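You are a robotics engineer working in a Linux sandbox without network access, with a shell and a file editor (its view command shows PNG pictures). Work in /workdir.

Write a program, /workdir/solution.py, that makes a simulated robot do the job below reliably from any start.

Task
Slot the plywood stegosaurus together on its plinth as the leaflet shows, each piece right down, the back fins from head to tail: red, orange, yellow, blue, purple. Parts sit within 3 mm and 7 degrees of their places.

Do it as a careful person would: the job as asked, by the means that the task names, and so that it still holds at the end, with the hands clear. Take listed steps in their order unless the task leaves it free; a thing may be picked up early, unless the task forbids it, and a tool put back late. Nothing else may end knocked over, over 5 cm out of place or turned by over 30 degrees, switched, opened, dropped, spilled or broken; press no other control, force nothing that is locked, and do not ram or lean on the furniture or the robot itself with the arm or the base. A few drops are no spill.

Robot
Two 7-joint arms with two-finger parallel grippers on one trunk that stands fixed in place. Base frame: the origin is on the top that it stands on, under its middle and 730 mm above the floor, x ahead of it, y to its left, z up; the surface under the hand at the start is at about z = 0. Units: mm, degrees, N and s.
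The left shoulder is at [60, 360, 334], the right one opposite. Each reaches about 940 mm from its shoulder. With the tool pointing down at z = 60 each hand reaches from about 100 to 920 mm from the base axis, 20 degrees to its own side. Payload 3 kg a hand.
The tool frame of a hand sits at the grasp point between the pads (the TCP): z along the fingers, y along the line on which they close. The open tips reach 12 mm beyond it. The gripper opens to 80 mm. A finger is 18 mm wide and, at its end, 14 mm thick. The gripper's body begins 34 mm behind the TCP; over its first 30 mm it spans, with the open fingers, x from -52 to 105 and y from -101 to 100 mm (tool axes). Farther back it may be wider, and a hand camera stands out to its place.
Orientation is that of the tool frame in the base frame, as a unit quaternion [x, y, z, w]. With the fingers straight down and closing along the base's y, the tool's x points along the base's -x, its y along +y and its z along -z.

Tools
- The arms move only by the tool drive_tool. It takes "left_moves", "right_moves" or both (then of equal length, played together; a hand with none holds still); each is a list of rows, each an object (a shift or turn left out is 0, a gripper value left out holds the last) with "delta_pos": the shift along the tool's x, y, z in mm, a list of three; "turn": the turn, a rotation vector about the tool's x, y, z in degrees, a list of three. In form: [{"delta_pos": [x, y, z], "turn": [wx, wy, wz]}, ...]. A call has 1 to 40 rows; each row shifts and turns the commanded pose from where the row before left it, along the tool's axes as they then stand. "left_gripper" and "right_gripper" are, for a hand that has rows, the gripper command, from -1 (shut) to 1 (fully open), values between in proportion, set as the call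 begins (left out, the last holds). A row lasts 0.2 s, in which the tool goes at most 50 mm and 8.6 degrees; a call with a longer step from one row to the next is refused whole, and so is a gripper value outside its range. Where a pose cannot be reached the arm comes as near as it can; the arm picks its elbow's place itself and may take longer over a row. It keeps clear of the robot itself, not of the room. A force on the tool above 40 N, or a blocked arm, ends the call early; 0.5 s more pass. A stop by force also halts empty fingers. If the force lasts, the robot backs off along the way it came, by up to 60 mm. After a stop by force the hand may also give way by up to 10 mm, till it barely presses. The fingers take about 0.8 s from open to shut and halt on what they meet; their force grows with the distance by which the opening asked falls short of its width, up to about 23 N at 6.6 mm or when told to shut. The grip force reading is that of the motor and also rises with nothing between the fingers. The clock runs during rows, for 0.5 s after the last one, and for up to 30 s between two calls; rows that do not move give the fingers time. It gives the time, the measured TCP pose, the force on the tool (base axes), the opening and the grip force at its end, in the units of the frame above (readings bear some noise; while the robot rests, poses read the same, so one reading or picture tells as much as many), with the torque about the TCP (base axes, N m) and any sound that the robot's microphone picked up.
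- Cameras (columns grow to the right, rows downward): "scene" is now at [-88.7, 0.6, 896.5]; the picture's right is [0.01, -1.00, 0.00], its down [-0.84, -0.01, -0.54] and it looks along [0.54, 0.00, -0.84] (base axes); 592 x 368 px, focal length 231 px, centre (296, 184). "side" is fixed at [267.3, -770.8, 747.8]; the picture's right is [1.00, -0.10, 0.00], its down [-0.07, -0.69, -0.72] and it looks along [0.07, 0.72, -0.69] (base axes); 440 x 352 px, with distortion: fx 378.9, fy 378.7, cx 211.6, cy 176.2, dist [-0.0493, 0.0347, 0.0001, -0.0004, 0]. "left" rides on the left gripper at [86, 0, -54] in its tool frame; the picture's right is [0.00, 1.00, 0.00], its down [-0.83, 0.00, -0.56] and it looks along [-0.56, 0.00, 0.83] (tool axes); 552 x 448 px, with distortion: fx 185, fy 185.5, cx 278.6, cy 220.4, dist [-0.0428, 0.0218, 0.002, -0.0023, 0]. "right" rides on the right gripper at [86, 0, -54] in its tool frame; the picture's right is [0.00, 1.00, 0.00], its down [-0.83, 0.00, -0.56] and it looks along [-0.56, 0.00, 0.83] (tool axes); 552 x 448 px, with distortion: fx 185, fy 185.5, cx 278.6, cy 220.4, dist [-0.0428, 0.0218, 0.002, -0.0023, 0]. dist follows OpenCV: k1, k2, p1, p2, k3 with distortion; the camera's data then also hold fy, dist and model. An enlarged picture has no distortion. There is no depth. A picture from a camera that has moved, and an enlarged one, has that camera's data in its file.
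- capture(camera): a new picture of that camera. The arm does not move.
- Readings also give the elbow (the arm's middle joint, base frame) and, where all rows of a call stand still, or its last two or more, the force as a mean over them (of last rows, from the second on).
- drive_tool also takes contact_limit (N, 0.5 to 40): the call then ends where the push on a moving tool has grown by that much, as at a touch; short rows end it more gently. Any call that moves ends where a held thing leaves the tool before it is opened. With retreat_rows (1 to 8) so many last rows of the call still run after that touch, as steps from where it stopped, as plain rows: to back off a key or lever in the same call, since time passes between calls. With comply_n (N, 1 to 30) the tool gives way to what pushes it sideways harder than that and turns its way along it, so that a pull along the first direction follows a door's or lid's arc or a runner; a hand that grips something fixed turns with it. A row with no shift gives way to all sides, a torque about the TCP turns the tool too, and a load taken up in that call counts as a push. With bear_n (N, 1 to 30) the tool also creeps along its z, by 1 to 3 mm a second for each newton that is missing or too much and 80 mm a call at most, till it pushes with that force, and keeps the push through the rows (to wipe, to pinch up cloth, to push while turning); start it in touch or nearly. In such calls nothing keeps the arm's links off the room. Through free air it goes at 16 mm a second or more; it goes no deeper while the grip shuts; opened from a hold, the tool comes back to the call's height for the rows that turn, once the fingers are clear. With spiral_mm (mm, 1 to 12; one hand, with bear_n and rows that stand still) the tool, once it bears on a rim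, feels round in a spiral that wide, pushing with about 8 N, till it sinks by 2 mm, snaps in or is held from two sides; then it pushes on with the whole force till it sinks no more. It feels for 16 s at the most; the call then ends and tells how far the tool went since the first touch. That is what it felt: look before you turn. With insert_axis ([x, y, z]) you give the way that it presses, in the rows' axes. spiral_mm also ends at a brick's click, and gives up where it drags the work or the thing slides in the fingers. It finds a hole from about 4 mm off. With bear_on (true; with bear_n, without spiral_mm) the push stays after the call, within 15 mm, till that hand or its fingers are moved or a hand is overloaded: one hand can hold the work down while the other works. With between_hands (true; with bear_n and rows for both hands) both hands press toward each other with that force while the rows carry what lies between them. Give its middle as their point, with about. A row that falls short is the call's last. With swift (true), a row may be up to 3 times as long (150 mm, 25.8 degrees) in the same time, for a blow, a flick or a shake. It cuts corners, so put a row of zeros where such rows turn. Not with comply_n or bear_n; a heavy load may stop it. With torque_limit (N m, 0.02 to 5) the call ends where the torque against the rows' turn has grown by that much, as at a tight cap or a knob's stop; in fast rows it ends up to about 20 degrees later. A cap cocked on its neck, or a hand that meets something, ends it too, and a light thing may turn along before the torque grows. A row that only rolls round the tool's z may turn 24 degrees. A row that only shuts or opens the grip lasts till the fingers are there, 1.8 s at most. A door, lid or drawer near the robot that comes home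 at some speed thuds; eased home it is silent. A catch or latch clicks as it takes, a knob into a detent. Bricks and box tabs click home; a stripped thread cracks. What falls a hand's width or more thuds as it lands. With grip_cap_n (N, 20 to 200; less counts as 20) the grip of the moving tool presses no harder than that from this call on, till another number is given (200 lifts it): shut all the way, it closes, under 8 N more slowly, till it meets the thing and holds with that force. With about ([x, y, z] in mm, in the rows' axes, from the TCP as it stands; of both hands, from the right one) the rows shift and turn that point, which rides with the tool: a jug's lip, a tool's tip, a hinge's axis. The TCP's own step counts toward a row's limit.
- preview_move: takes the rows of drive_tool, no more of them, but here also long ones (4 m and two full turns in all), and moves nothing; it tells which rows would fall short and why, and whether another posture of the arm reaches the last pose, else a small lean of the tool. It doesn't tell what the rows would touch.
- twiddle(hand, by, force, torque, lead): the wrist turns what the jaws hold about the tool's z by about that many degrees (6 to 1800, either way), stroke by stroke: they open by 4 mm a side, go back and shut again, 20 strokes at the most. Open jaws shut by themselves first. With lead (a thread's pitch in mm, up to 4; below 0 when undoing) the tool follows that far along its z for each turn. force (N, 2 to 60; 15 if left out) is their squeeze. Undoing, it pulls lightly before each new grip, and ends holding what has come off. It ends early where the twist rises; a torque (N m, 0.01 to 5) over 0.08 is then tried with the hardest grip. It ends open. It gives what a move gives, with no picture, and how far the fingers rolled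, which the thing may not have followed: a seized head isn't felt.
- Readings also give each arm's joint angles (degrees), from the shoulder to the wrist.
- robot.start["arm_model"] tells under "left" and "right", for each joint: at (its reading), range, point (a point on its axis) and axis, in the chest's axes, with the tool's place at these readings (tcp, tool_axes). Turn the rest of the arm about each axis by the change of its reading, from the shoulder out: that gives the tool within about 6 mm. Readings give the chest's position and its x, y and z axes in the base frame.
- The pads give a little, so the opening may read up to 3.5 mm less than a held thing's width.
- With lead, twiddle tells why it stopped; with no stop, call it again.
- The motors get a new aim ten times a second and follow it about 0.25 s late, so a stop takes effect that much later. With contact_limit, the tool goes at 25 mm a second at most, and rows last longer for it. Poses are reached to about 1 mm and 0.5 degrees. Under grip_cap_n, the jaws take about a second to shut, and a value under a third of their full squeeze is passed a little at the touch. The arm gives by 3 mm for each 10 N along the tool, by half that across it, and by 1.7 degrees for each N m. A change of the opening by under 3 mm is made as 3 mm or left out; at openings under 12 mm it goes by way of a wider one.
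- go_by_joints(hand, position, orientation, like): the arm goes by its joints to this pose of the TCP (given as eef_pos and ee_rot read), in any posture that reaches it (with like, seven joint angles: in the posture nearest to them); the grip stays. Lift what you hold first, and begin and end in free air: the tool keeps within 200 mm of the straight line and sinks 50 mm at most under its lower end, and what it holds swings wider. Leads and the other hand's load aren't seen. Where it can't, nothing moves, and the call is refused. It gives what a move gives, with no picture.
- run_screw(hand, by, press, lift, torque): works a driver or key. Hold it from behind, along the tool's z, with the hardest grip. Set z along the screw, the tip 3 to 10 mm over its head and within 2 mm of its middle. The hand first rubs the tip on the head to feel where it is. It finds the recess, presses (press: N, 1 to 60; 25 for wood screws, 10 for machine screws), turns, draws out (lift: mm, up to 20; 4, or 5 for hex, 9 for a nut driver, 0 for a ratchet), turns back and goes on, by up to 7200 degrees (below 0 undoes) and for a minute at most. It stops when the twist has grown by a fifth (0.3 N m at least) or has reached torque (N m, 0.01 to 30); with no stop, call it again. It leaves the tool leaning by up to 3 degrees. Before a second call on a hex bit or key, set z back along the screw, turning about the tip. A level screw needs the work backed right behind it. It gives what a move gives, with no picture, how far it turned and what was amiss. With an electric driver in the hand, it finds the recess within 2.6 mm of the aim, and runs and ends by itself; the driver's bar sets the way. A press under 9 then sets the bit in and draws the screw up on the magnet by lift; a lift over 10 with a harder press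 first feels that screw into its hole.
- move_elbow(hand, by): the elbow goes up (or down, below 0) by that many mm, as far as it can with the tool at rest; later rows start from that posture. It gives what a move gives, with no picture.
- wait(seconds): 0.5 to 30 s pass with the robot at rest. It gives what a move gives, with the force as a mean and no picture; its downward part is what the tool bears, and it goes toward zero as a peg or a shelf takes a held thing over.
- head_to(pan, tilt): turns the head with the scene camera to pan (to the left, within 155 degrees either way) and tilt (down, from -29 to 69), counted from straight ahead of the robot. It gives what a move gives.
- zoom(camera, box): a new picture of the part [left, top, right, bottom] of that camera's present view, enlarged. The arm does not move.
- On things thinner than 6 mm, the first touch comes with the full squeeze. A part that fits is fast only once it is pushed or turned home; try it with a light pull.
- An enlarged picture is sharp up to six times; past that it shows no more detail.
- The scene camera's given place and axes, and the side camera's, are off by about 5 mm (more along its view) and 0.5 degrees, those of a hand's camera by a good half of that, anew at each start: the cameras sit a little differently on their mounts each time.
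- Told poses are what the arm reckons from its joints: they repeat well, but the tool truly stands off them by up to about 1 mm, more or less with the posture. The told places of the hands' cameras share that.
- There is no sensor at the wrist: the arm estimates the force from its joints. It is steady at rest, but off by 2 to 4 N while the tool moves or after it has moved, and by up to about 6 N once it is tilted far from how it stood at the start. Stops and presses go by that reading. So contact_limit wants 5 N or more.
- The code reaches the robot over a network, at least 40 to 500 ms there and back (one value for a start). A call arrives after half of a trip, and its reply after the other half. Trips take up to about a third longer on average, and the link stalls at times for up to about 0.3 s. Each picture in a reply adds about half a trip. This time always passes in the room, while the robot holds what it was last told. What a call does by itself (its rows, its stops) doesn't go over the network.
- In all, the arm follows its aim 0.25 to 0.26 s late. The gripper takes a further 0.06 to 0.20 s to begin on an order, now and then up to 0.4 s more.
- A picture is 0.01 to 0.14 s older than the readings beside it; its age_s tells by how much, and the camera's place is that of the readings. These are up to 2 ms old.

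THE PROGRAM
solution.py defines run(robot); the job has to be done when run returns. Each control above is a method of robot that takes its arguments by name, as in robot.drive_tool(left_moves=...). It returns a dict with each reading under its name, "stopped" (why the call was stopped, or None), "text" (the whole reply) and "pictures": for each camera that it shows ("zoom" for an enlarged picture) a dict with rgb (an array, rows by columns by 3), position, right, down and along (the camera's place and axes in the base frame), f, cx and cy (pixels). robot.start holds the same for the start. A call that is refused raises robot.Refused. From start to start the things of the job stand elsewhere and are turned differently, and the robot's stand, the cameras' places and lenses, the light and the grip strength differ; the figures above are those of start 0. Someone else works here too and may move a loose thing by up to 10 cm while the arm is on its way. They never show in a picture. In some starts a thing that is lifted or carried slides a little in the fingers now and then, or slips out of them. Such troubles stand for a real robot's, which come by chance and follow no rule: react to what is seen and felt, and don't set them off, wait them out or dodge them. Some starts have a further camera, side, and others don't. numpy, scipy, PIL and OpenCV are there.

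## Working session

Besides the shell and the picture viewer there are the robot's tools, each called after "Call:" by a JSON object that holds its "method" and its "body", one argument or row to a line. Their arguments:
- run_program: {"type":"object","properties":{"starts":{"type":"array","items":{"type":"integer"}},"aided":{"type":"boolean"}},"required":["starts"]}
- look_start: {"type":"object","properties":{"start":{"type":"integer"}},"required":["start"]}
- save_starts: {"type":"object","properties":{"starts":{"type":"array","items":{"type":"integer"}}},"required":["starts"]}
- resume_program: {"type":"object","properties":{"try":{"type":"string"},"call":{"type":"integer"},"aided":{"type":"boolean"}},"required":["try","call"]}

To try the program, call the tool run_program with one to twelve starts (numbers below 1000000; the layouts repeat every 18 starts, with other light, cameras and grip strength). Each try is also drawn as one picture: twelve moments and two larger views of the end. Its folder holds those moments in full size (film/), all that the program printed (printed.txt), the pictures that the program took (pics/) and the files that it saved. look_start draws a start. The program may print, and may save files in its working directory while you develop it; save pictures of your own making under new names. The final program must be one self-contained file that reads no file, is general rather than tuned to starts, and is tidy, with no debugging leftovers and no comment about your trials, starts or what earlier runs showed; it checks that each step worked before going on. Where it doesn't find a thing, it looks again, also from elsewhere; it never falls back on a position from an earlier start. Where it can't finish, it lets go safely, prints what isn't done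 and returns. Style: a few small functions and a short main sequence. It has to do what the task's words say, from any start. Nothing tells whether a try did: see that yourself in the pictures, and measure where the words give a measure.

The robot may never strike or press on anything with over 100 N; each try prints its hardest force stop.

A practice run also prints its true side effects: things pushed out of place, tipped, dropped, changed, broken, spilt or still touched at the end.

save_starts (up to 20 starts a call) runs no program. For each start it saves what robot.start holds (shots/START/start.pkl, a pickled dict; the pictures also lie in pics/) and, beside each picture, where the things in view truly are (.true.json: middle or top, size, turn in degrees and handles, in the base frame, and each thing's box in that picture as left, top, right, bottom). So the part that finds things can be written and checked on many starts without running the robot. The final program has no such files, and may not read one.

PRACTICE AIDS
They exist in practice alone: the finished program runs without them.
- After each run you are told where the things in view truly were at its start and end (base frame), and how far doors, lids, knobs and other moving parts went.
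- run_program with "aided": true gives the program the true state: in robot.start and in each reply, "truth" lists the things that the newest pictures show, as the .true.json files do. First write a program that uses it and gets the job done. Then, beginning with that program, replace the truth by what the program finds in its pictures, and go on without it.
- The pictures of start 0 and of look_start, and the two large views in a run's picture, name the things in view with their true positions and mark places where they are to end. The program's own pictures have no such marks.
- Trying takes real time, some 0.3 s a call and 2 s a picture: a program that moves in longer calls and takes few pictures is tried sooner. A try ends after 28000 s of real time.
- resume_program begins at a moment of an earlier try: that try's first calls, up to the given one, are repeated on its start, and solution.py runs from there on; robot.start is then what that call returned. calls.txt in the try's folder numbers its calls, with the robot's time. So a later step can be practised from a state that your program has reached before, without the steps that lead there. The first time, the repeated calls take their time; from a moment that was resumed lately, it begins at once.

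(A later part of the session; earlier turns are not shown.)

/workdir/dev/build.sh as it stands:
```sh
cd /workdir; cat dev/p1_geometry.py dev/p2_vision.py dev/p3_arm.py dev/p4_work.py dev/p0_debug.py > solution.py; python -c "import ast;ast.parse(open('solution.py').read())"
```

```bash
cd /workdir && python dev/strip.py /tmp/final.py && sh dev/build.sh && wc -l solution.py && cat dev/p3_arm.py
```

```text
unused var band _floor
1637 lines
1706 solution.py

# ---------------------------------------------------------------- arms

HAND_BALLS = np.array([(0, y, -55, 24) for y in (-80, -40, 0, 40, 80)] +
                      [(0, 0, -3, 16), (88, 0, -58, 22), (-40, 0, -62, 24)], float)
LINK_RADII = np.array([62, 62, 62, 62, 55, 52, 50, 50, 52, 52, 52, 52, 48, 50], float)
MAST = np.array([(0, 0, z, 45) for z in range(0, 900, 50)], float)
TOO_COSTLY = 60
DOWN = turn(y=180)


class Arm:
    """One arm's kinematics, for many postures at once, and its moves."""

    def __init__(self, robot, hand):
        self.robot, self.hand = robot, hand
        model, chest = robot.start['arm_model'][hand], np.array(robot.start['chest position'])
        self.zero, self.limits = np.radians(model['at']), np.radians(model['range']).T
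        self.points = np.array(model['point']) + chest
        self.axes = np.array(model['axis']) / norm(model['axis'], axis=1)[:, None]
        self.home = shift(*(chest + model['tcp']))
        self.home[:3, :3] = Rotation.from_matrix(np.transpose(model['tool_axes'])).as_matrix()
        self.side = np.sign(self.points[0, 1])
        self.base = np.array([(*self.points[0, :2], z, 78) for z in range(40, 360, 60)])
        self.seeds = np.random.default_rng(0).uniform(*self.limits, (160, 7)) * (0.7, 1, 0.5, 1, 1, 1, 1)
        self.berth = shift(330, self.side * 620, 340) @ DOWN
        postures, ok = self.solve(self.berth, self.seeds, 35)
        self.rest = min(postures[ok], key=lambda posture: abs(posture[2::2]).sum())
        self.note(robot.start)
        self.aim = self.pose

    def note(self, reply):
        self.pose = shift(*reply[self.hand + '_eef_pos'])
        self.pose[:3, :3] = Rotation.from_quat(reply[self.hand + '_ee_rot']).as_matrix()
        self.posture = np.radians(reply[self.hand + '_joint angles'])
        self.gap = reply[self.hand + '_finger_gap']
        self.force = np.array(reply[self.hand + '_wrist_force'])  #D
        self.stopped = reply['stopped']
        if self.stopped and 'as much as was asked' not in self.stopped: log('    STOP', self.hand, self.stopped, self.pose[:3, 3], self.gap, self.force, reply['clock'], reply.get('sound'))  #D

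    def forward(self, postures):
        """The tool's poses, and each joint's point and axis."""
        axes_now, place = np.eye(3)[None], np.zeros((len(postures), 3))
        points, axes = [], []
        for point, axis, angle in zip(self.points, self.axes, (postures - self.zero).T[..., None, None]):
            points.append(axes_now @ point + place)
            axes.append(axes_now @ axis + 0 * place)
            spin = np.cross(np.eye(3), axis)
            axes_now = axes_now @ (np.eye(3) + np.sin(angle) * spin + (1 - np.cos(angle)) * (spin @ spin))
            place = points[-1] - axes_now @ point
        links = np.tile(np.eye(4), (len(postures), 1, 1))
        links[:, :3, :3], links[:, :3, 3] = axes_now, place
        return links @ self.home, np.stack(points, 1), np.stack(axes, 1)

    def solve(self, goal, postures, rounds):
        """Draws the postures to the goal; tells which got there."""
        for _ in range(rounds):
            tools, points, axes = self.forward(postures)
            twist = Rotation.from_matrix(goal[:3, :3] @ tools[:, :3, :3].transpose(0, 2, 1)).as_rotvec()
            miss = np.c_[(goal[:3, 3] - tools[:, :3, 3]) / 300, twist]
            slope = np.concatenate([np.cross(axes, tools[:, None, :3, 3] - points) / 300, axes], 2)
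            pull = np.linalg.solve(slope.transpose(0, 2, 1) @ slope + 1e-3 * np.eye(6), miss[..., None])
            step = (slope @ pull)[..., 0]
            step /= np.maximum(1, 2 * abs(step).max(1, keepdims=True))
            postures = (postures + step).clip(self.limits[0] + 0.02, self.limits[1] - 0.02)
        return postures, norm(miss, axis=1) < 3e-3

    def balls(self, postures, load=()):
        """Balls (x, y, z, radius) that cover the links, then the hand and its load."""
        tools, points, axes = self.forward(postures)
        shoulder, upper, elbow, wrist = (points[:, j] for j in (0, 2, 3, 4))
        fore = axes[:, 4] * np.sign(np.sum(axes[:, 4] * (wrist - elbow), 1, keepdims=True))
        tcp, down = tools[:, :3, 3], tools[:, :3, 2]
        links = [(shoulder + upper) / 2, (shoulder + 3 * upper) / 4, elbow + 40 * axes[:, 3], elbow - 40 * axes[:, 3],
                 wrist - 300 * fore, wrist - 210 * fore, wrist - 120 * fore + 45 * axes[:, 5],
                 wrist - 120 * fore - 45 * axes[:, 5], wrist + 55 * axes[:, 5], wrist - 55 * axes[:, 5], wrist,
                 tcp - 207 * down, tcp - 255 * down, tcp - 140 * down]
        carried = np.array([*HAND_BALLS, *load])
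        hand = tcp[:, None] + carried[:, :3] @ tools[:, :3, :3].transpose(0, 2, 1)
        centres = np.concatenate([np.stack(links, 1), hand], 1)
        radii = np.broadcast_to(np.r_[LINK_RADII, carried[:, 3]][:, None], (*centres.shape[:2], 1))
        return np.concatenate([centres, radii], 2)

    def slide(self, goal, speed=30.0, gap=None, **options):
        """Takes the tool straight to the goal, at so many mm a row; tells whether nothing stopped it."""
        if gap is not None:
            options[self.hand + '_gripper'] = min(gap / 40 - 1, 1)
        self.note(self.robot.drive_tool(**{self.hand + '_moves': rows_between(self.aim, goal, speed)}, **options))
        self.aim = self.pose if self.stopped or not near(self.pose, goal, 12, 6) else goal
        return not self.stopped

    def move(self, goal, speed=30.0, **options):
        """The same where the way should be free."""
        if not self.slide(goal, speed, **options) or not near(self.pose, goal, 4, 3):
            raise Trouble(f'the {self.hand} hand did not get there ({self.stopped})')

    def preview(self, poses):
        rows = [row for a, b in zip([self.aim, *poses], poses) for row in rows_between(a, b, 25, 40 // len(poses))]
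        return self.robot.preview_move(**{self.hand + '_moves': rows})['text']

    def reaches(self, poses):
        """Whether the robot would let the tool go through these poses from where it is."""
        if 'every row is in reach' not in (text := self.preview(poses)): log('    PREVIEW', text[:300])  #D
        return 'every row is in reach' in text  #D
        return 'every row is in reach' in self.preview(poses)

    def barred(self, pose):
        """Whether the robot lets the tool have that pose in no posture at all."""
        if 'no clear posture' in self.preview([pose]): log('    BARRED', self.hand, six(pose))  #D
        else: return False  #D
        return 'no clear posture' in self.preview([pose])

    def steer(self, goal, mm, degrees):
        """Goes to the goal and takes out what the readings still show amiss."""
        self.move(goal, speed=6)
        for _ in range(4):
            if not near(self.pose, goal, mm, degrees):
                self.move(self.aim @ nudge(0.5 * np.concatenate(offset(self.pose, goal))))

    def grip(self, gap):
        self.slide(self.aim, gap=gap)

    def swing(self, posture):
        """Takes the arm to the posture by its joints, else the tool straight there; tells whether it went."""
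        goal = self.forward(posture[None])[0][0]
        try:
            self.note(self.robot.go_by_joints(
                hand=self.hand, position=goal[:3, 3].tolist(), like=np.degrees(posture).tolist(),
                orientation=Rotation.from_matrix(goal[:3, :3]).as_quat().tolist()))
            self.aim = self.pose if self.stopped else goal
        except self.robot.Refused:
            log('    REFUSED', self.hand, goal[:3, 3], np.degrees(posture))  #D
            if not self.reaches([goal]):
                return False
            self.slide(goal)
        if self.stopped:
            raise Trouble(f'the {self.hand} arm was stopped on its way ({self.stopped})')
        return True


def rows_between(start, goal, speed, most=40):
    moved, turned = offset(start, goal)
    count = int(min(most, max(1, np.ceil(norm(moved) / speed), np.ceil(norm(turned) / 7))))
    return [{'delta_pos': (turn(*(-turned * i / count))[:3, :3] @ moved / count).tolist(),
             'turn': (turned / count).tolist()} for i in range(count)]


def least_gap(balls, others):
    gaps = norm(balls[:, :, None, :3] - others[:, :3], axis=3) - others[:, 3]
    return gaps.min(2) - balls[..., 3]


class Planner:
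    """Chooses postures and ways that keep an arm off its stops, the walls, the other arm and the things.

    The other arm, the things and the load (in the tool's frame) are given as balls. The wall stands behind
    the plinth, and the leaflet before it on the left. With a load that dangles, the tool goes straight.
    """

    def __init__(self, arm, load, other, things, plinth, dangles):
        self.arm, self.load, self.other, self.things, self.dangles = arm, load, other, things, dangles
        self.wall_x, self.leaflet_y = (700, -np.inf) if plinth is None else (min(760, plinth[0, 3] + 465), plinth[1, 3])

    def strains(self, postures, meeting=False, passing=False):
        """A cost for each thing to keep off, by posture.

        At a meeting the two hands may come close; in passing, the hand and its load keep well over everything.
        """
        arm, balls = self.arm, self.arm.balls(postures, self.load if passing else ())
        x, y, z, radius = balls.transpose(2, 0, 1)
        count = len(LINK_RADII) - 1 if meeting else None
        apart = least_gap(balls[:, :count], self.other[:count]).min(1)
        trunk = least_gap(balls, np.r_[arm.base * (1, -1, 1, 1), MAST]).min(1)
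        own = least_gap(balls[:, 5:], arm.base).min(1)
        walls = (np.minimum(self.wall_x - x, 850 - abs(y)) - radius).min(1)
        leaflet = (np.max([0.87 * (450 - x) + 0.5 * z, z - 275, self.leaflet_y - y], 0) - radius).min(1)
        clear = np.minimum(least_gap(balls, self.things), z - radius - (115 if passing else 40))
        links, hand = (part.min(1) for part in np.split(clear, [len(LINK_RADII)], 1))
        margins = np.degrees(np.minimum(postures - arm.limits[0], arm.limits[1] - postures))
        return np.array([((wanted - have).clip(0) / scale) ** 2 for have, wanted, scale in (
            (apart, 85, 6), (apart, 130, 40), (trunk, 75, 10), (own, 65, 12), (walls, 50, 5), (leaflet, 20, 20),
            (links, 20, 4), (hand, 20 if passing else -np.inf, 6), (np.degrees(postures[:, 3]), 60, 8),
            *((margin, 14, 4) for margin in margins.T))])

    def postures(self, poses, meeting=False):
        """The postures at the first pose from which the arm follows the others, and their costs."""
        seeds = np.r_[[self.arm.posture, self.arm.rest], self.arm.seeds]
        first, ok = self.arm.solve(poses[0], seeds[:1] if self.dangles else seeds, 35)
        first = now = first[ok]
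        if not len(first):
            return first, np.zeros(0)
        costs = self.strains(first, meeting).sum(0)
        for pose in poses[1:]:
            later, ok = self.arm.solve(pose, now, 8)
            costs = np.maximum(costs, self.strains(later, meeting).sum(0) + np.where(ok, 0, np.inf))
            costs += 2 * (abs(later - now).max(1) - 0.4).clip(0)
            now = later
        return first[costs < TOO_COSTLY], costs[costs < TOO_COSTLY]

    def cost(self, poses, meeting=False):
        return self.postures(poses, meeting)[1].min(initial=np.inf)

    def route(self, goal):
        """Postures a short swing apart that lead to the goal and come no nearer to anything than its ends do."""
        rng, start = np.random.default_rng(1), self.arm.posture
        best, via, spread = np.inf, (start + goal) / 2, 0.0
        for _ in range(200):
            trial = (via + spread * rng.normal(size=7)).clip(*self.arm.limits)
            way = np.r_[np.linspace(start, trial, 14), np.linspace(trial, goal, 14)]
            strains = self.strains(way, passing=True)
            excess = (strains - strains[:, [0, -1]].max(1, keepdims=True)).clip(0).sum(0)
            total = excess.max() + excess.mean() + 0.5 * norm(np.diff(way, axis=0), axis=1).sum()
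            if total < best:
                best, via, worst = total, trial, excess.max()
            if worst < 0.5:
                break
            spread = rng.uniform(0.05, 0.6)
        if worst > 0.5: log('    route', worst)  #D
        legs = [(start, via), (via, goal)] if spread else [(start, goal)]
        return [step for a, b in legs for step in np.linspace(a, b, int(abs(b - a).max() / 0.6) + 2)[1:] if worst < 4]

    def go(self, goal):
        """Takes the arm to a posture, planning anew whenever it strays; tells whether it got there."""
        if self.dangles:
            tool = self.arm.forward(goal[None])[0][0]
            return self.arm.reaches([tool]) and self.arm.slide(tool, speed=12)
        for _ in range(3):
            for step in (steps := self.route(goal)):
                if not self.arm.swing(step):
                    return False
                if step is not steps[-1] and abs(self.arm.posture - step).max() > 0.25:
                    log('    STRAYED', np.degrees(self.arm.posture - step))  #D
                    break
            else:
                return bool(steps)
        return False
```

```bash
cd /workdir && cat dev/p4_work.py | sed -n 1,420p
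```

```text
# ---------------------------------------------------------------- grasps

class Grasp(NamedTuple):
    """The tool in a piece's frame, the width between its pads, and how much the grasp is disliked."""
    tool: np.ndarray
    width: int
    dislike: float

    @property
    def opening(self):
        return min(80, self.width + 11)

    def made(self, pose, tool):
        """The grasp as it comes out with the piece and the tool at these poses; the pads square the piece."""
        amiss = np.concatenate(offset(self.tool, inv(pose) @ tool))
        return self._replace(tool=self.tool @ nudge(amiss * (1, 0, 1, 0, 1, 0)))


PLY = 9


def by_faces(x, z, lean, dislike):
    """Grasps of both faces at x, z, from all round; best is the lean toward +x, with the camera on top."""
    return [Grasp(shift(x, 0, z) @ turn(y=180 + lean + more) @ turn(z=90 - 90 * side), PLY,
                  dislike + min(abs(more) / 10, 8) + 1.5 * (side * (x + lean + more) < 0))
            for more in range(-180, 180, 15) for side in (1, -1)]


def by_edges(x, z, angle, width, dislike):
    """Pinches across the outline at x, z, for a piece that lies on a face; the tips stop short of that face."""
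    across = shift(x, 0, z) @ turn(y=-angle) @ turn(x=-90) @ turn(z=-90)
    return [Grasp(across @ turn(y=face) @ shift(z=0.7 - 13.1 * np.cos(np.radians(abs(tilt) - 43.5))) @ turn(y=tilt)
                  @ turn(z=side), round(width), dislike + abs(tilt) / 8)
            for face in (0, 180) for tilt in (0, 20, -20, 35, -35) for side in (0, 180)]


def spanning(a, b, dislike):
    """The pinch from one point of an outline to another."""
    x, z = np.subtract(b, a)
    return *np.add(a, b) / 2, np.degrees(np.arctan2(z, x)), np.hypot(x, z), dislike


@cache
def grasps(name):
    """All ways to hold a piece at which the hand keeps off it, the best first."""
    if name == 'body':
        faces = [(0, 63, 0, 0), (21, 64, 15, 4), (-21, 64, -15, 4), (63, 50, 30, 8), (-63, 50, -30, 8),
                 (0, 24, 180, 0.5)]
        edges = [(-142, 22, 100, 24, 4), (84.5, 32.5, 74, 69, 20), (-84.5, 32.5, 106, 69, 20)]
    elif 'legs' in name:
        faces = [(0, 72, 0, 0), (9, 73, 25, 0.5), (12, 72, 45, 1.5), (16, 72, 60, 3), (26, 56, 75, 5), (28, 22, 120, 7)]
        edges = [(28.5, 22, 0, 23, 2), (28.5, 10, 0, 23, 3), (0, 74, 90, 50, 8)]
    else:
        k = FIN_SCALES[name]
        faces = [(20, min(44, 14 + 38 * k), 30, 0), (18, 40, 0, 1), (22, 45, 55, 2), (23 * k, 14 + 24 * k, 75, 4),
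                 (0, 22, 0, 6), (12, 9, 135, 7)]
        tip = np.array([28 * k, 14 + 53.7 * k])
        edges = [(0, 5, 0, 39, 2), (24.5 * k, 14 + 28.5 * k, 138, 30 * k, 4), (0, 14 + 22.4 * k, 0, 76.2 * k, 6),
                 spanning((13, 0), tip, 8), spanning((-19, 0), tip, 10)]
    every = [g for face in faces for g in by_faces(*face)] + [g for edge in edges for g in by_edges(*edge)]
    free = [g for g in every if clearance(hand_skin(g.opening), g.tool, [(SOLIDS[name], np.eye(4))], -np.inf) > 3]
    return sorted(free, key=lambda grasp: grasp.dislike)


def base_of(name):
    """The part that takes a piece, and its place on the plinth."""
    return (BODY, SEATS['body']) if name in FIN_SCALES else (PLINTH, np.eye(4))


def both_ways(name, pose):
    return [pose] if name == 'body' else [pose, pose @ turn(z=180)]


def can_share(first, second, margin=4):
    """Whether a second hand can come in along its fingers while the first holds the piece, both in its frame."""
    way = line(second.tool, second.tool @ shift(z=-70))
    return clearance(hand_skin(second.opening), way, hand_parts(first.tool, first.opening), -np.inf).min() > margin


def meetings(first, second, side):
    """Poses of a piece at which two hands with these grasps come at it from above and from their own sides."""
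    a, b = -first.tool[:3, 2], -second.tool[:3, 2]
    level = np.eye(4)
    level[:3, :3] = Rotation.align_vectors([(0, side, 0), (0, 0, 1)], [a - b, a + b + 0.01], [np.inf, 1])[0].as_matrix()
    return [shift(x, 0, 300) @ turn(z=yaw) @ turn(y=roll) @ level @ shift(*-first.tool[:3, 3])
            for x, roll, yaw in product((330, 400), (0, 35, -35, 70, -70), (0, 25, -25))]


def hangings(pose, tool):
    """The same for a piece that dangles from the tool: it is only shifted and turned about the plumb line."""
    return [shift(x, y, tool[2, 3]) @ turn(z=yaw) @ shift(*-tool[:3, 3]) @ pose
            for x, y, yaw in product((330, 400), (-100, 100), range(-90, 91, 30))]


def dangles(name, grasp):
    """Whether the piece swings between the pads: a pinch bears too little twist for the body."""
    return name == 'body' and grasp.width != PLY


def balls_of(solid, pose):
    points = put(pose, solid.patches[::max(1, len(solid.patches) // 24), 0] * (1, 0, 1))
    return np.c_[points, np.full(len(points), 14)]


def grips(arm, grasp):
    return abs(arm.gap - grasp.width) < (3.5 if grasp.width == PLY else 8)


def sag(name, pose, grasp):
    """How much the piece's weight tends to turn it between the pads."""
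    solid, tool = SOLIDS[name], pose @ grasp.tool
    return abs(np.cross(put(pose, solid.middle) - tool[:3, 3], tool[:3, 1])[2]) * solid.radius ** 2 / 1e5


def hoist(name, tool, grasp):
    """The tool's way up with a piece that dangles: it turns along till the piece hangs."""
    if not dangles(name, grasp):
        return []
    (x, _, z), (down_x, _, down_z) = put(inv(grasp.tool), BODY.middle), -tool[2, :3]
    angle = np.arctan2(down_x * z - down_z * x, down_x * x + down_z * z)
    return [raised(tool, (np.hypot(x, z) + 165) * abs(np.sin(a))) @ turn(y=np.degrees(a))
            for a in np.linspace(0, angle, 7)[1:]]


def plinth_in(view, area):
    """The plinth's pose if the view shows it within the area, the head's end of the model to the left."""
    poses = placings(view, PLINTH, np.eye(4), *area, range(-180, 0, 6))
    pose, support = (search(view, PLINTH, poses, (10, 10, 1, 0.3, 0.3, 5), 2) or [(None, 0)])[0]
    log('  plinth seen', pose is not None and six(pose), support)  #D
    return pose if support > 0.52 else None


def sits(name, pose, seat):
    middle = shift(*SOLIDS[name].middle)
    log('  sits', name, min((np.concatenate(offset(way @ middle, pose @ middle)) for way in both_ways(name, seat)), key=norm))  #D
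    return any(near(way @ middle, pose @ middle, 3, 5) for way in both_ways(name, seat))


# ---------------------------------------------------------------- the work

AREA = np.array([(70, -720), (560, 640)])
SWEEP = np.array([(300, -420), (320, -160), (320, 100), (300, 360), (180, -100), (180, 150), (440, -300), (440, 0),
                  (250, -620)])
UPRIGHT = (10, 10, 0.7, 1.5, 1.5, 10)
IN_HAND = (10, 0.5, 10, 0.5, 10, 0.5)
SLIDES = np.array([shift(x, 0, z) @ turn(y=a)
                   for a in range(-60, 61, 4) for x, z in product(range(-39, 40, 3), repeat=2)])
SWINGS = np.array([shift(z=5) @ turn(y=a) @ shift(z=-5) for a in range(-120, 121, 4)])
RELEASE = 16


class Builder:
    def __init__(self, robot):
        self.robot = robot
        self.arms = [Arm(robot, hand) for hand in ('left', 'right')]
        self.cameras = {arm: Camera(robot, arm.hand, arm) for arm in self.arms}
        self.scene = Camera(robot, 'scene')
        self.plinth, self.seated, self.loose, self.racks = None, [], {}, {}
        self.arm, self.held, self.grasp = self.arms[0], None, None
        self.last_place, self.spoilt, self.refuted, self.lifted = None, [], [], set()
        self.rng = np.random.default_rng(0)

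    # -- what is where

    def model(self, but=None):
        """The plinth and what is seated on it."""
        places = {'plinth': (PLINTH, np.eye(4)), **{name: (SOLIDS[name], SEATS[name]) for name in self.seated}}
        return [(solid, self.plinth @ place) for name, (solid, place) in places.items()
                if name != but and self.plinth is not None]

    def strewn(self, but=None):
        """The loose pieces and their racks."""
        return [(SOLIDS[name], pose) for name, pose in self.loose.items() if name != but] + list(self.racks.values())

    def things(self, but=None):
        return self.model(but) + self.strewn(but)

    def hazards(self):
        """The things and, to be safe, each piece of unknown whereabouts as if it stood loosely on its seat."""
        astray = self.lifted - {self.held, *self.loose, *self.seated}
        return self.things() + [(SOLIDS[name], raised(self.plinth @ SEATS[name], 20)) for name in sorted(astray)]

    def load(self):
        return SOLIDS[self.held], self.arm.pose @ inv(self.grasp.tool)

    def above(self, tool, name=None, grasp=None):
        """The tool's pose raised till the hand, and a piece in that grasp, are well over all things."""
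        points = np.r_[hand_skin(80), put(inv(grasp.tool), SOLIDS[name].skin(5))] if grasp else hand_skin(80)
        ceiling = max([115] + [put(pose, solid.corners)[..., 2].max() for solid, pose in self.hazards()])
        return raised(tool, max(0, ceiling + 30 - put(tool, points)[:, 2].min()))

    def room(self, points, but=None):
        """How far each set of points keeps from the other things, the robot and the leaflet, seen from above."""
        taken = cKDTree(np.concatenate([put(pose, solid.skin(9))[:, :2] for solid, pose in self.things(but)]))
        flat = np.asarray(points)[..., :2]
        bases = [norm(flat - arm.base[0, :2], axis=-1) - 120 for arm in self.arms]
        borders = flat[..., 0] - 70, 500 - flat[..., 0], 650 - abs(flat[..., 1])
        return np.min([taken.query(flat)[0], *bases, *borders], 0).min(-1)

    # -- getting about

    def other(self, arm):
        return self.arms[arm is self.arms[0]]

    def planner(self, arm, beside=None):
        """Plans for an arm while the other one is in the posture beside, else at rest."""
        other = self.other(arm)
        loads = {self.arm: balls_of(SOLIDS[self.held], inv(self.grasp.tool))[::2]} if self.held else {}
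        beside = other.balls((other.rest if beside is None else beside)[None], loads.get(other, ()))[0]
        pieces = np.concatenate([MAST[:1]] + [balls_of(*thing) for thing in self.hazards() if thing[0].half < 10])
        steady = arm is self.arm and dangles(self.held, self.grasp)
        return Planner(arm, loads.get(arm, ()), beside, pieces, self.plinth, steady)

    def travel(self, arm, poses, meeting=False, like=None):
        """Takes the tool to the first pose, in a posture from which it can follow the others, if there is one."""
        if any(arm.barred(pose) for pose in (poses[0], poses[-1])[:len(poses)]):
            return False
        planner = self.planner(arm, self.other(arm).posture)
        postures, costs = planner.postures(poses, meeting)
        for _ in range(4):
            if not len(costs):
                break
            goal = postures[np.argmin(costs + 0.6 * abs(postures - (arm.posture if like is None else like)).sum(1))]
            log('travel', arm.hand, poses[0][:3, 3], 'cost', costs.min(), np.degrees(goal).round())  #D
            if planner.go(goal) and arm.reaches(poses):
                arm.move(poses[0])
                return True
            others = abs(postures - goal).max(1) > 0.35
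            postures, costs = postures[others], costs[others]
        return False

    def rise(self, arm):
        goal = self.above(arm.aim, self.held, self.grasp if arm is self.arm else None)
        if not near(arm.aim, goal, 1, 1) and not arm.slide(goal, speed=20):
            arm.slide(goal, speed=5, contact_limit=10)

    def park(self, arm):
        if not near(arm.pose, arm.berth, 10, 10):
            self.rise(arm)
            arm.grip(80)
            self.travel(arm, [arm.berth], like=arm.rest)

    def use(self, arm):
        self.park(self.other(arm))
        self.arm = arm

    def start(self):
        self.robot.head_to(pan=0, tilt=62)
        self.scene.look()
        for arm in self.arms:
            arm.slide(raised(arm.aim, max(0, 370 - arm.aim[2, 3])), gap=80)
        for arm in self.arms:
            self.park(arm)
            self.cameras[arm].calibrate()
            log('calibrated', arm.hand, six(inv(self.cameras[arm].told) @ self.cameras[arm].mount))  #D

    # -- finding things

    def look(self, points=None, blockers=()):
        return self.cameras[self.arm].look(points, blockers)

    def look_round(self, spot, count, reach):
        """Views of the top within reach of a spot, taken by a hand from up to four places over it."""
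        places = [(60, 70), (-70, -60), (60, -70), (-70, 60)][:count]
        box = np.array(list(product((-reach, reach), (-reach, reach), (0, 120)))) + (*spot[:2], 0)
        tours = [(arm, [self.above(shift(spot[0] + x + 1.6 * lean, spot[1] + y, 200) @ turn(y=180 + lean))
                        for x, y in places]) for arm in self.arms for lean in (20, 0, 40, -20)]
        for arm, poses in self.easiest(tours)[:3]:
            self.use(arm)
            if self.travel(arm, poses):
                return [self.look(box, self.model()) for pose in poses if arm.slide(pose)]
        return self.look_from_aside(spot, count, box)

    def look_from_aside(self, spot, count, box):
        """The same where the robot itself is in the way, from wherever a hand gets."""
        poses = [self.above(shift(*spot[:2], 200) @ turn(z=yaw) @ shift(ahead) @ turn(y=190))
                 for yaw in range(0, 360, 30) for ahead in (40, -60, -160)]
        stands, views = [], []
        for arm, (pose,) in self.easiest([(arm, [pose]) for arm in self.arms for pose in poses]):
            eye = (pose @ self.cameras[arm].mount)[:3, 3]
            if len(stands) < 2 * count and len(views) < count and all(norm(eye - stand) > 90 for stand in stands):
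                stands.append(eye)
                self.use(arm)
                if self.travel(arm, [pose]):
                    views.append(self.look(box, self.model()))
        return views

    def easiest(self, tours):
        """Those pairs of an arm and its poses that the arm follows well, the easiest first."""
        costs = [self.planner(arm).cost(poses) + 2 * (arm is not self.arm) for arm, poses in tours]
        return [tours[i] for i in np.argsort(costs, kind='stable') if costs[i] < 40]

    def overview(self, middle):
        """The head's view of a strip across the top."""
        return self.scene.look(list(product((-60, 640), (middle - 310, middle + 310), [40])), self.model())

    def standing(self, view, solid, area):
        """The poses at which the view shows such a piece standing in a rack."""
        poses = placings(view, solid, shift(z=RACK_FLOOR), *area, range(0, 360 if solid is BODY else 180, 6))
        taken, found = [pose for other, pose in self.model() + self.refuted if other is solid], []
        for _ in range(2 if solid is LEG else 1):
            for other in taken + found:
                poses = poses[norm(poses[:, :2, 3] - other[:2, 3], axis=1) > 30]
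            fits = search(view, solid, poses, UPRIGHT, RACK_TOP + 1)[:1]
            if solid is BODY:
                fits += [fit([view], solid, pose @ turn(z=180), UPRIGHT, 10, RACK_TOP + 1) for pose, _ in fits]
            pose, support = max(fits, key=lambda result: result[1], default=(None, 0))
            if (support > 0.72 and abs(pose[2, 3] - RACK_FLOOR) < norm((view.pose - pose)[:3, 3]) / 90
                    and all(norm(pose[:2, 3] - other[:2, 3]) > 30 for other in taken + found)):
                log('  seen', solid.colour, six(pose), support)  #D
                found.append(pose)
        return found

    def take_stock(self, view, area):
        """Notes the plinth and the pieces that stand in their racks within the area."""
        if self.plinth is None:
            self.plinth = plinth_in(view, area)
        for solid in RACKS:
            names = [name for name in SOLIDS if SOLIDS[name] is solid and name not in self.seated]
            for pose in self.standing(view, solid, area)[:len(names)] if names else ():
                name = min(names, key=lambda n: norm(self.loose[n][:3, 3] - pose[:3, 3]) if n in self.loose else 28)
                names.remove(name)
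                self.loose[name] = pose
                if name not in self.lifted:
                    self.racks[name] = RACKS[solid], shift(*pose[:2, 3]) @ turn(z=yaw_of(pose))

    def scan(self, spot, count, reach):
        views = self.look_round(spot, count, reach)
        for view in views:
            self.take_stock(view, (spot[:2] + np.array([[-reach], [reach]])).clip(*AREA))
        return views

    def survey(self):
        """Looks over the top from the head, then at each rack from close by, then wherever else something may be."""
        def missing():
            return self.plinth is None or len(self.loose) < len(SOLIDS)

        for middle in (0, 330, -330):
            if missing():
                self.take_stock(self.overview(middle), AREA)
        for group in (FIN_SCALES, ['body'], ['front legs', 'hind legs']):
            if places := [self.loose[name][:2, 3] for name in group if name in self.loose]:
                self.scan(np.mean(places, 0), 1, 190)
        for spot in SWEEP:
            if missing():
                self.scan(spot, 1, 240)
        if self.plinth is None:
            raise Lost('the plinth is not to be seen')
        self.measure_plinth()

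    def measure_plinth(self):
        """Measures the plinth's place from close by, by the body once that sits on it."""
        solid, place = base_of('red' if 'body' in self.seated else 'body')
        spot, spread, yaw = self.plinth[:2, 3], (20, 20, 2, 0.3, 0.3, 3), round(yaw_of(self.plinth))
        for view in self.look_round(spot, 1, 240 if solid is BODY else 190):
            for other, _ in self.model():
                view = view.without(other)
            poses = placings(view, solid, place, spot - 120, spot + 120, range(yaw - 30, yaw + 31, 5))
            guesses = [self.plinth @ place] + [pose for pose, _ in search(view, solid, poses, spread, 2)]
            pose, support = best_of([fit([view], solid, guess, spread, 12, 2) for guess in guesses], [view], solid)
            log('  plinth', six(pose @ inv(place)), support)  #D
            if support > 0.4:
                self.plinth = pose @ inv(place)

    def sightings(self):
        """Views round the place where a piece last was, then of all the top from the head, then from the hands."""
        if self.last_place is not None:
            yield self.last_place, self.scan(self.last_place[:2], 2, 240)
        for middle in (0, 330, -330):
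            self.park(self.arm)
            yield np.array([300, middle]), [self.overview(middle)]
        for spot in SWEEP:
            yield spot, self.scan(spot, 2, 240)

    def find(self, name):
        """Looks for a piece that was moved or dropped."""
        solid = SOLIDS[name]
        for spot, views in self.sightings():
            for view in views:
                view.account_for(self.strewn())
                keep(view, [])  #D
            hints = [hint for view in views for hint in stains(view, solid, spot, self.plinth[1, 3])]
            hints.sort(key=lambda hint: -hint[0])
            log('  hints', [(round(float(a), 2), b[:2].round()) for a, b in hints])  #D
            for _, place in hints[:3]:
                if name not in self.loose and name not in self.seated:
                    self.study(name, place)
            if name in self.loose or name in self.seated:
                return
        raise Lost('it is nowhere to be seen')

    def study(self, name, place):
        """Measures a piece that lies or leans near a place."""
        solid = SOLIDS[name]
        views = self.look_round(place, 4, solid.radius + 40)
        for view in views:
            view.account_for(self.strewn())
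        pose, support = tumble(views, solid, place, self.plinth @ SEATS[name]) if len(views) > 1 else (None, 0)
        if pose is not None: log('  TUMBLE', six(pose), put(pose, solid.middle), support); [keep(v, [(solid, pose)], True) for v in views]  #D
        if support > 0.65 and sits(name, pose, self.seat_in(views, name, 3)[0]):
            self.seated.append(name)
        elif support > 0.65:
            self.loose[name] = pose

    def seat_in(self, views, name, reach):
        """Where the piece has to go, as the views show the part that takes it, and their support."""
        solid, place = base_of(name)
        pose, support = settle([view.without(solid) for view in views], solid, self.plinth @ place,
                               (reach, reach, 2, 0.5, 0.5, 2), reach, around(reach if reach > 3 else 0), 2)
        log('  seat', six(pose @ inv(place)), support)  #D
        return (pose @ inv(place) if support > 0.5 else self.plinth) @ SEATS[name], support

    def verify(self, name, seat, views):
        """Counts a piece as seated only if the views show it so."""
        solid = SOLIDS[name]
        pose, support = fit([view.without(solid) for view in views], solid, seat, (3,) * 6, 3)
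        log('  seated', name, support)  #D
        if support < 0.6 or not sits(name, pose, seat):
            [keep(view.without(solid), [(solid, pose)], True) for view in views]  #D
```

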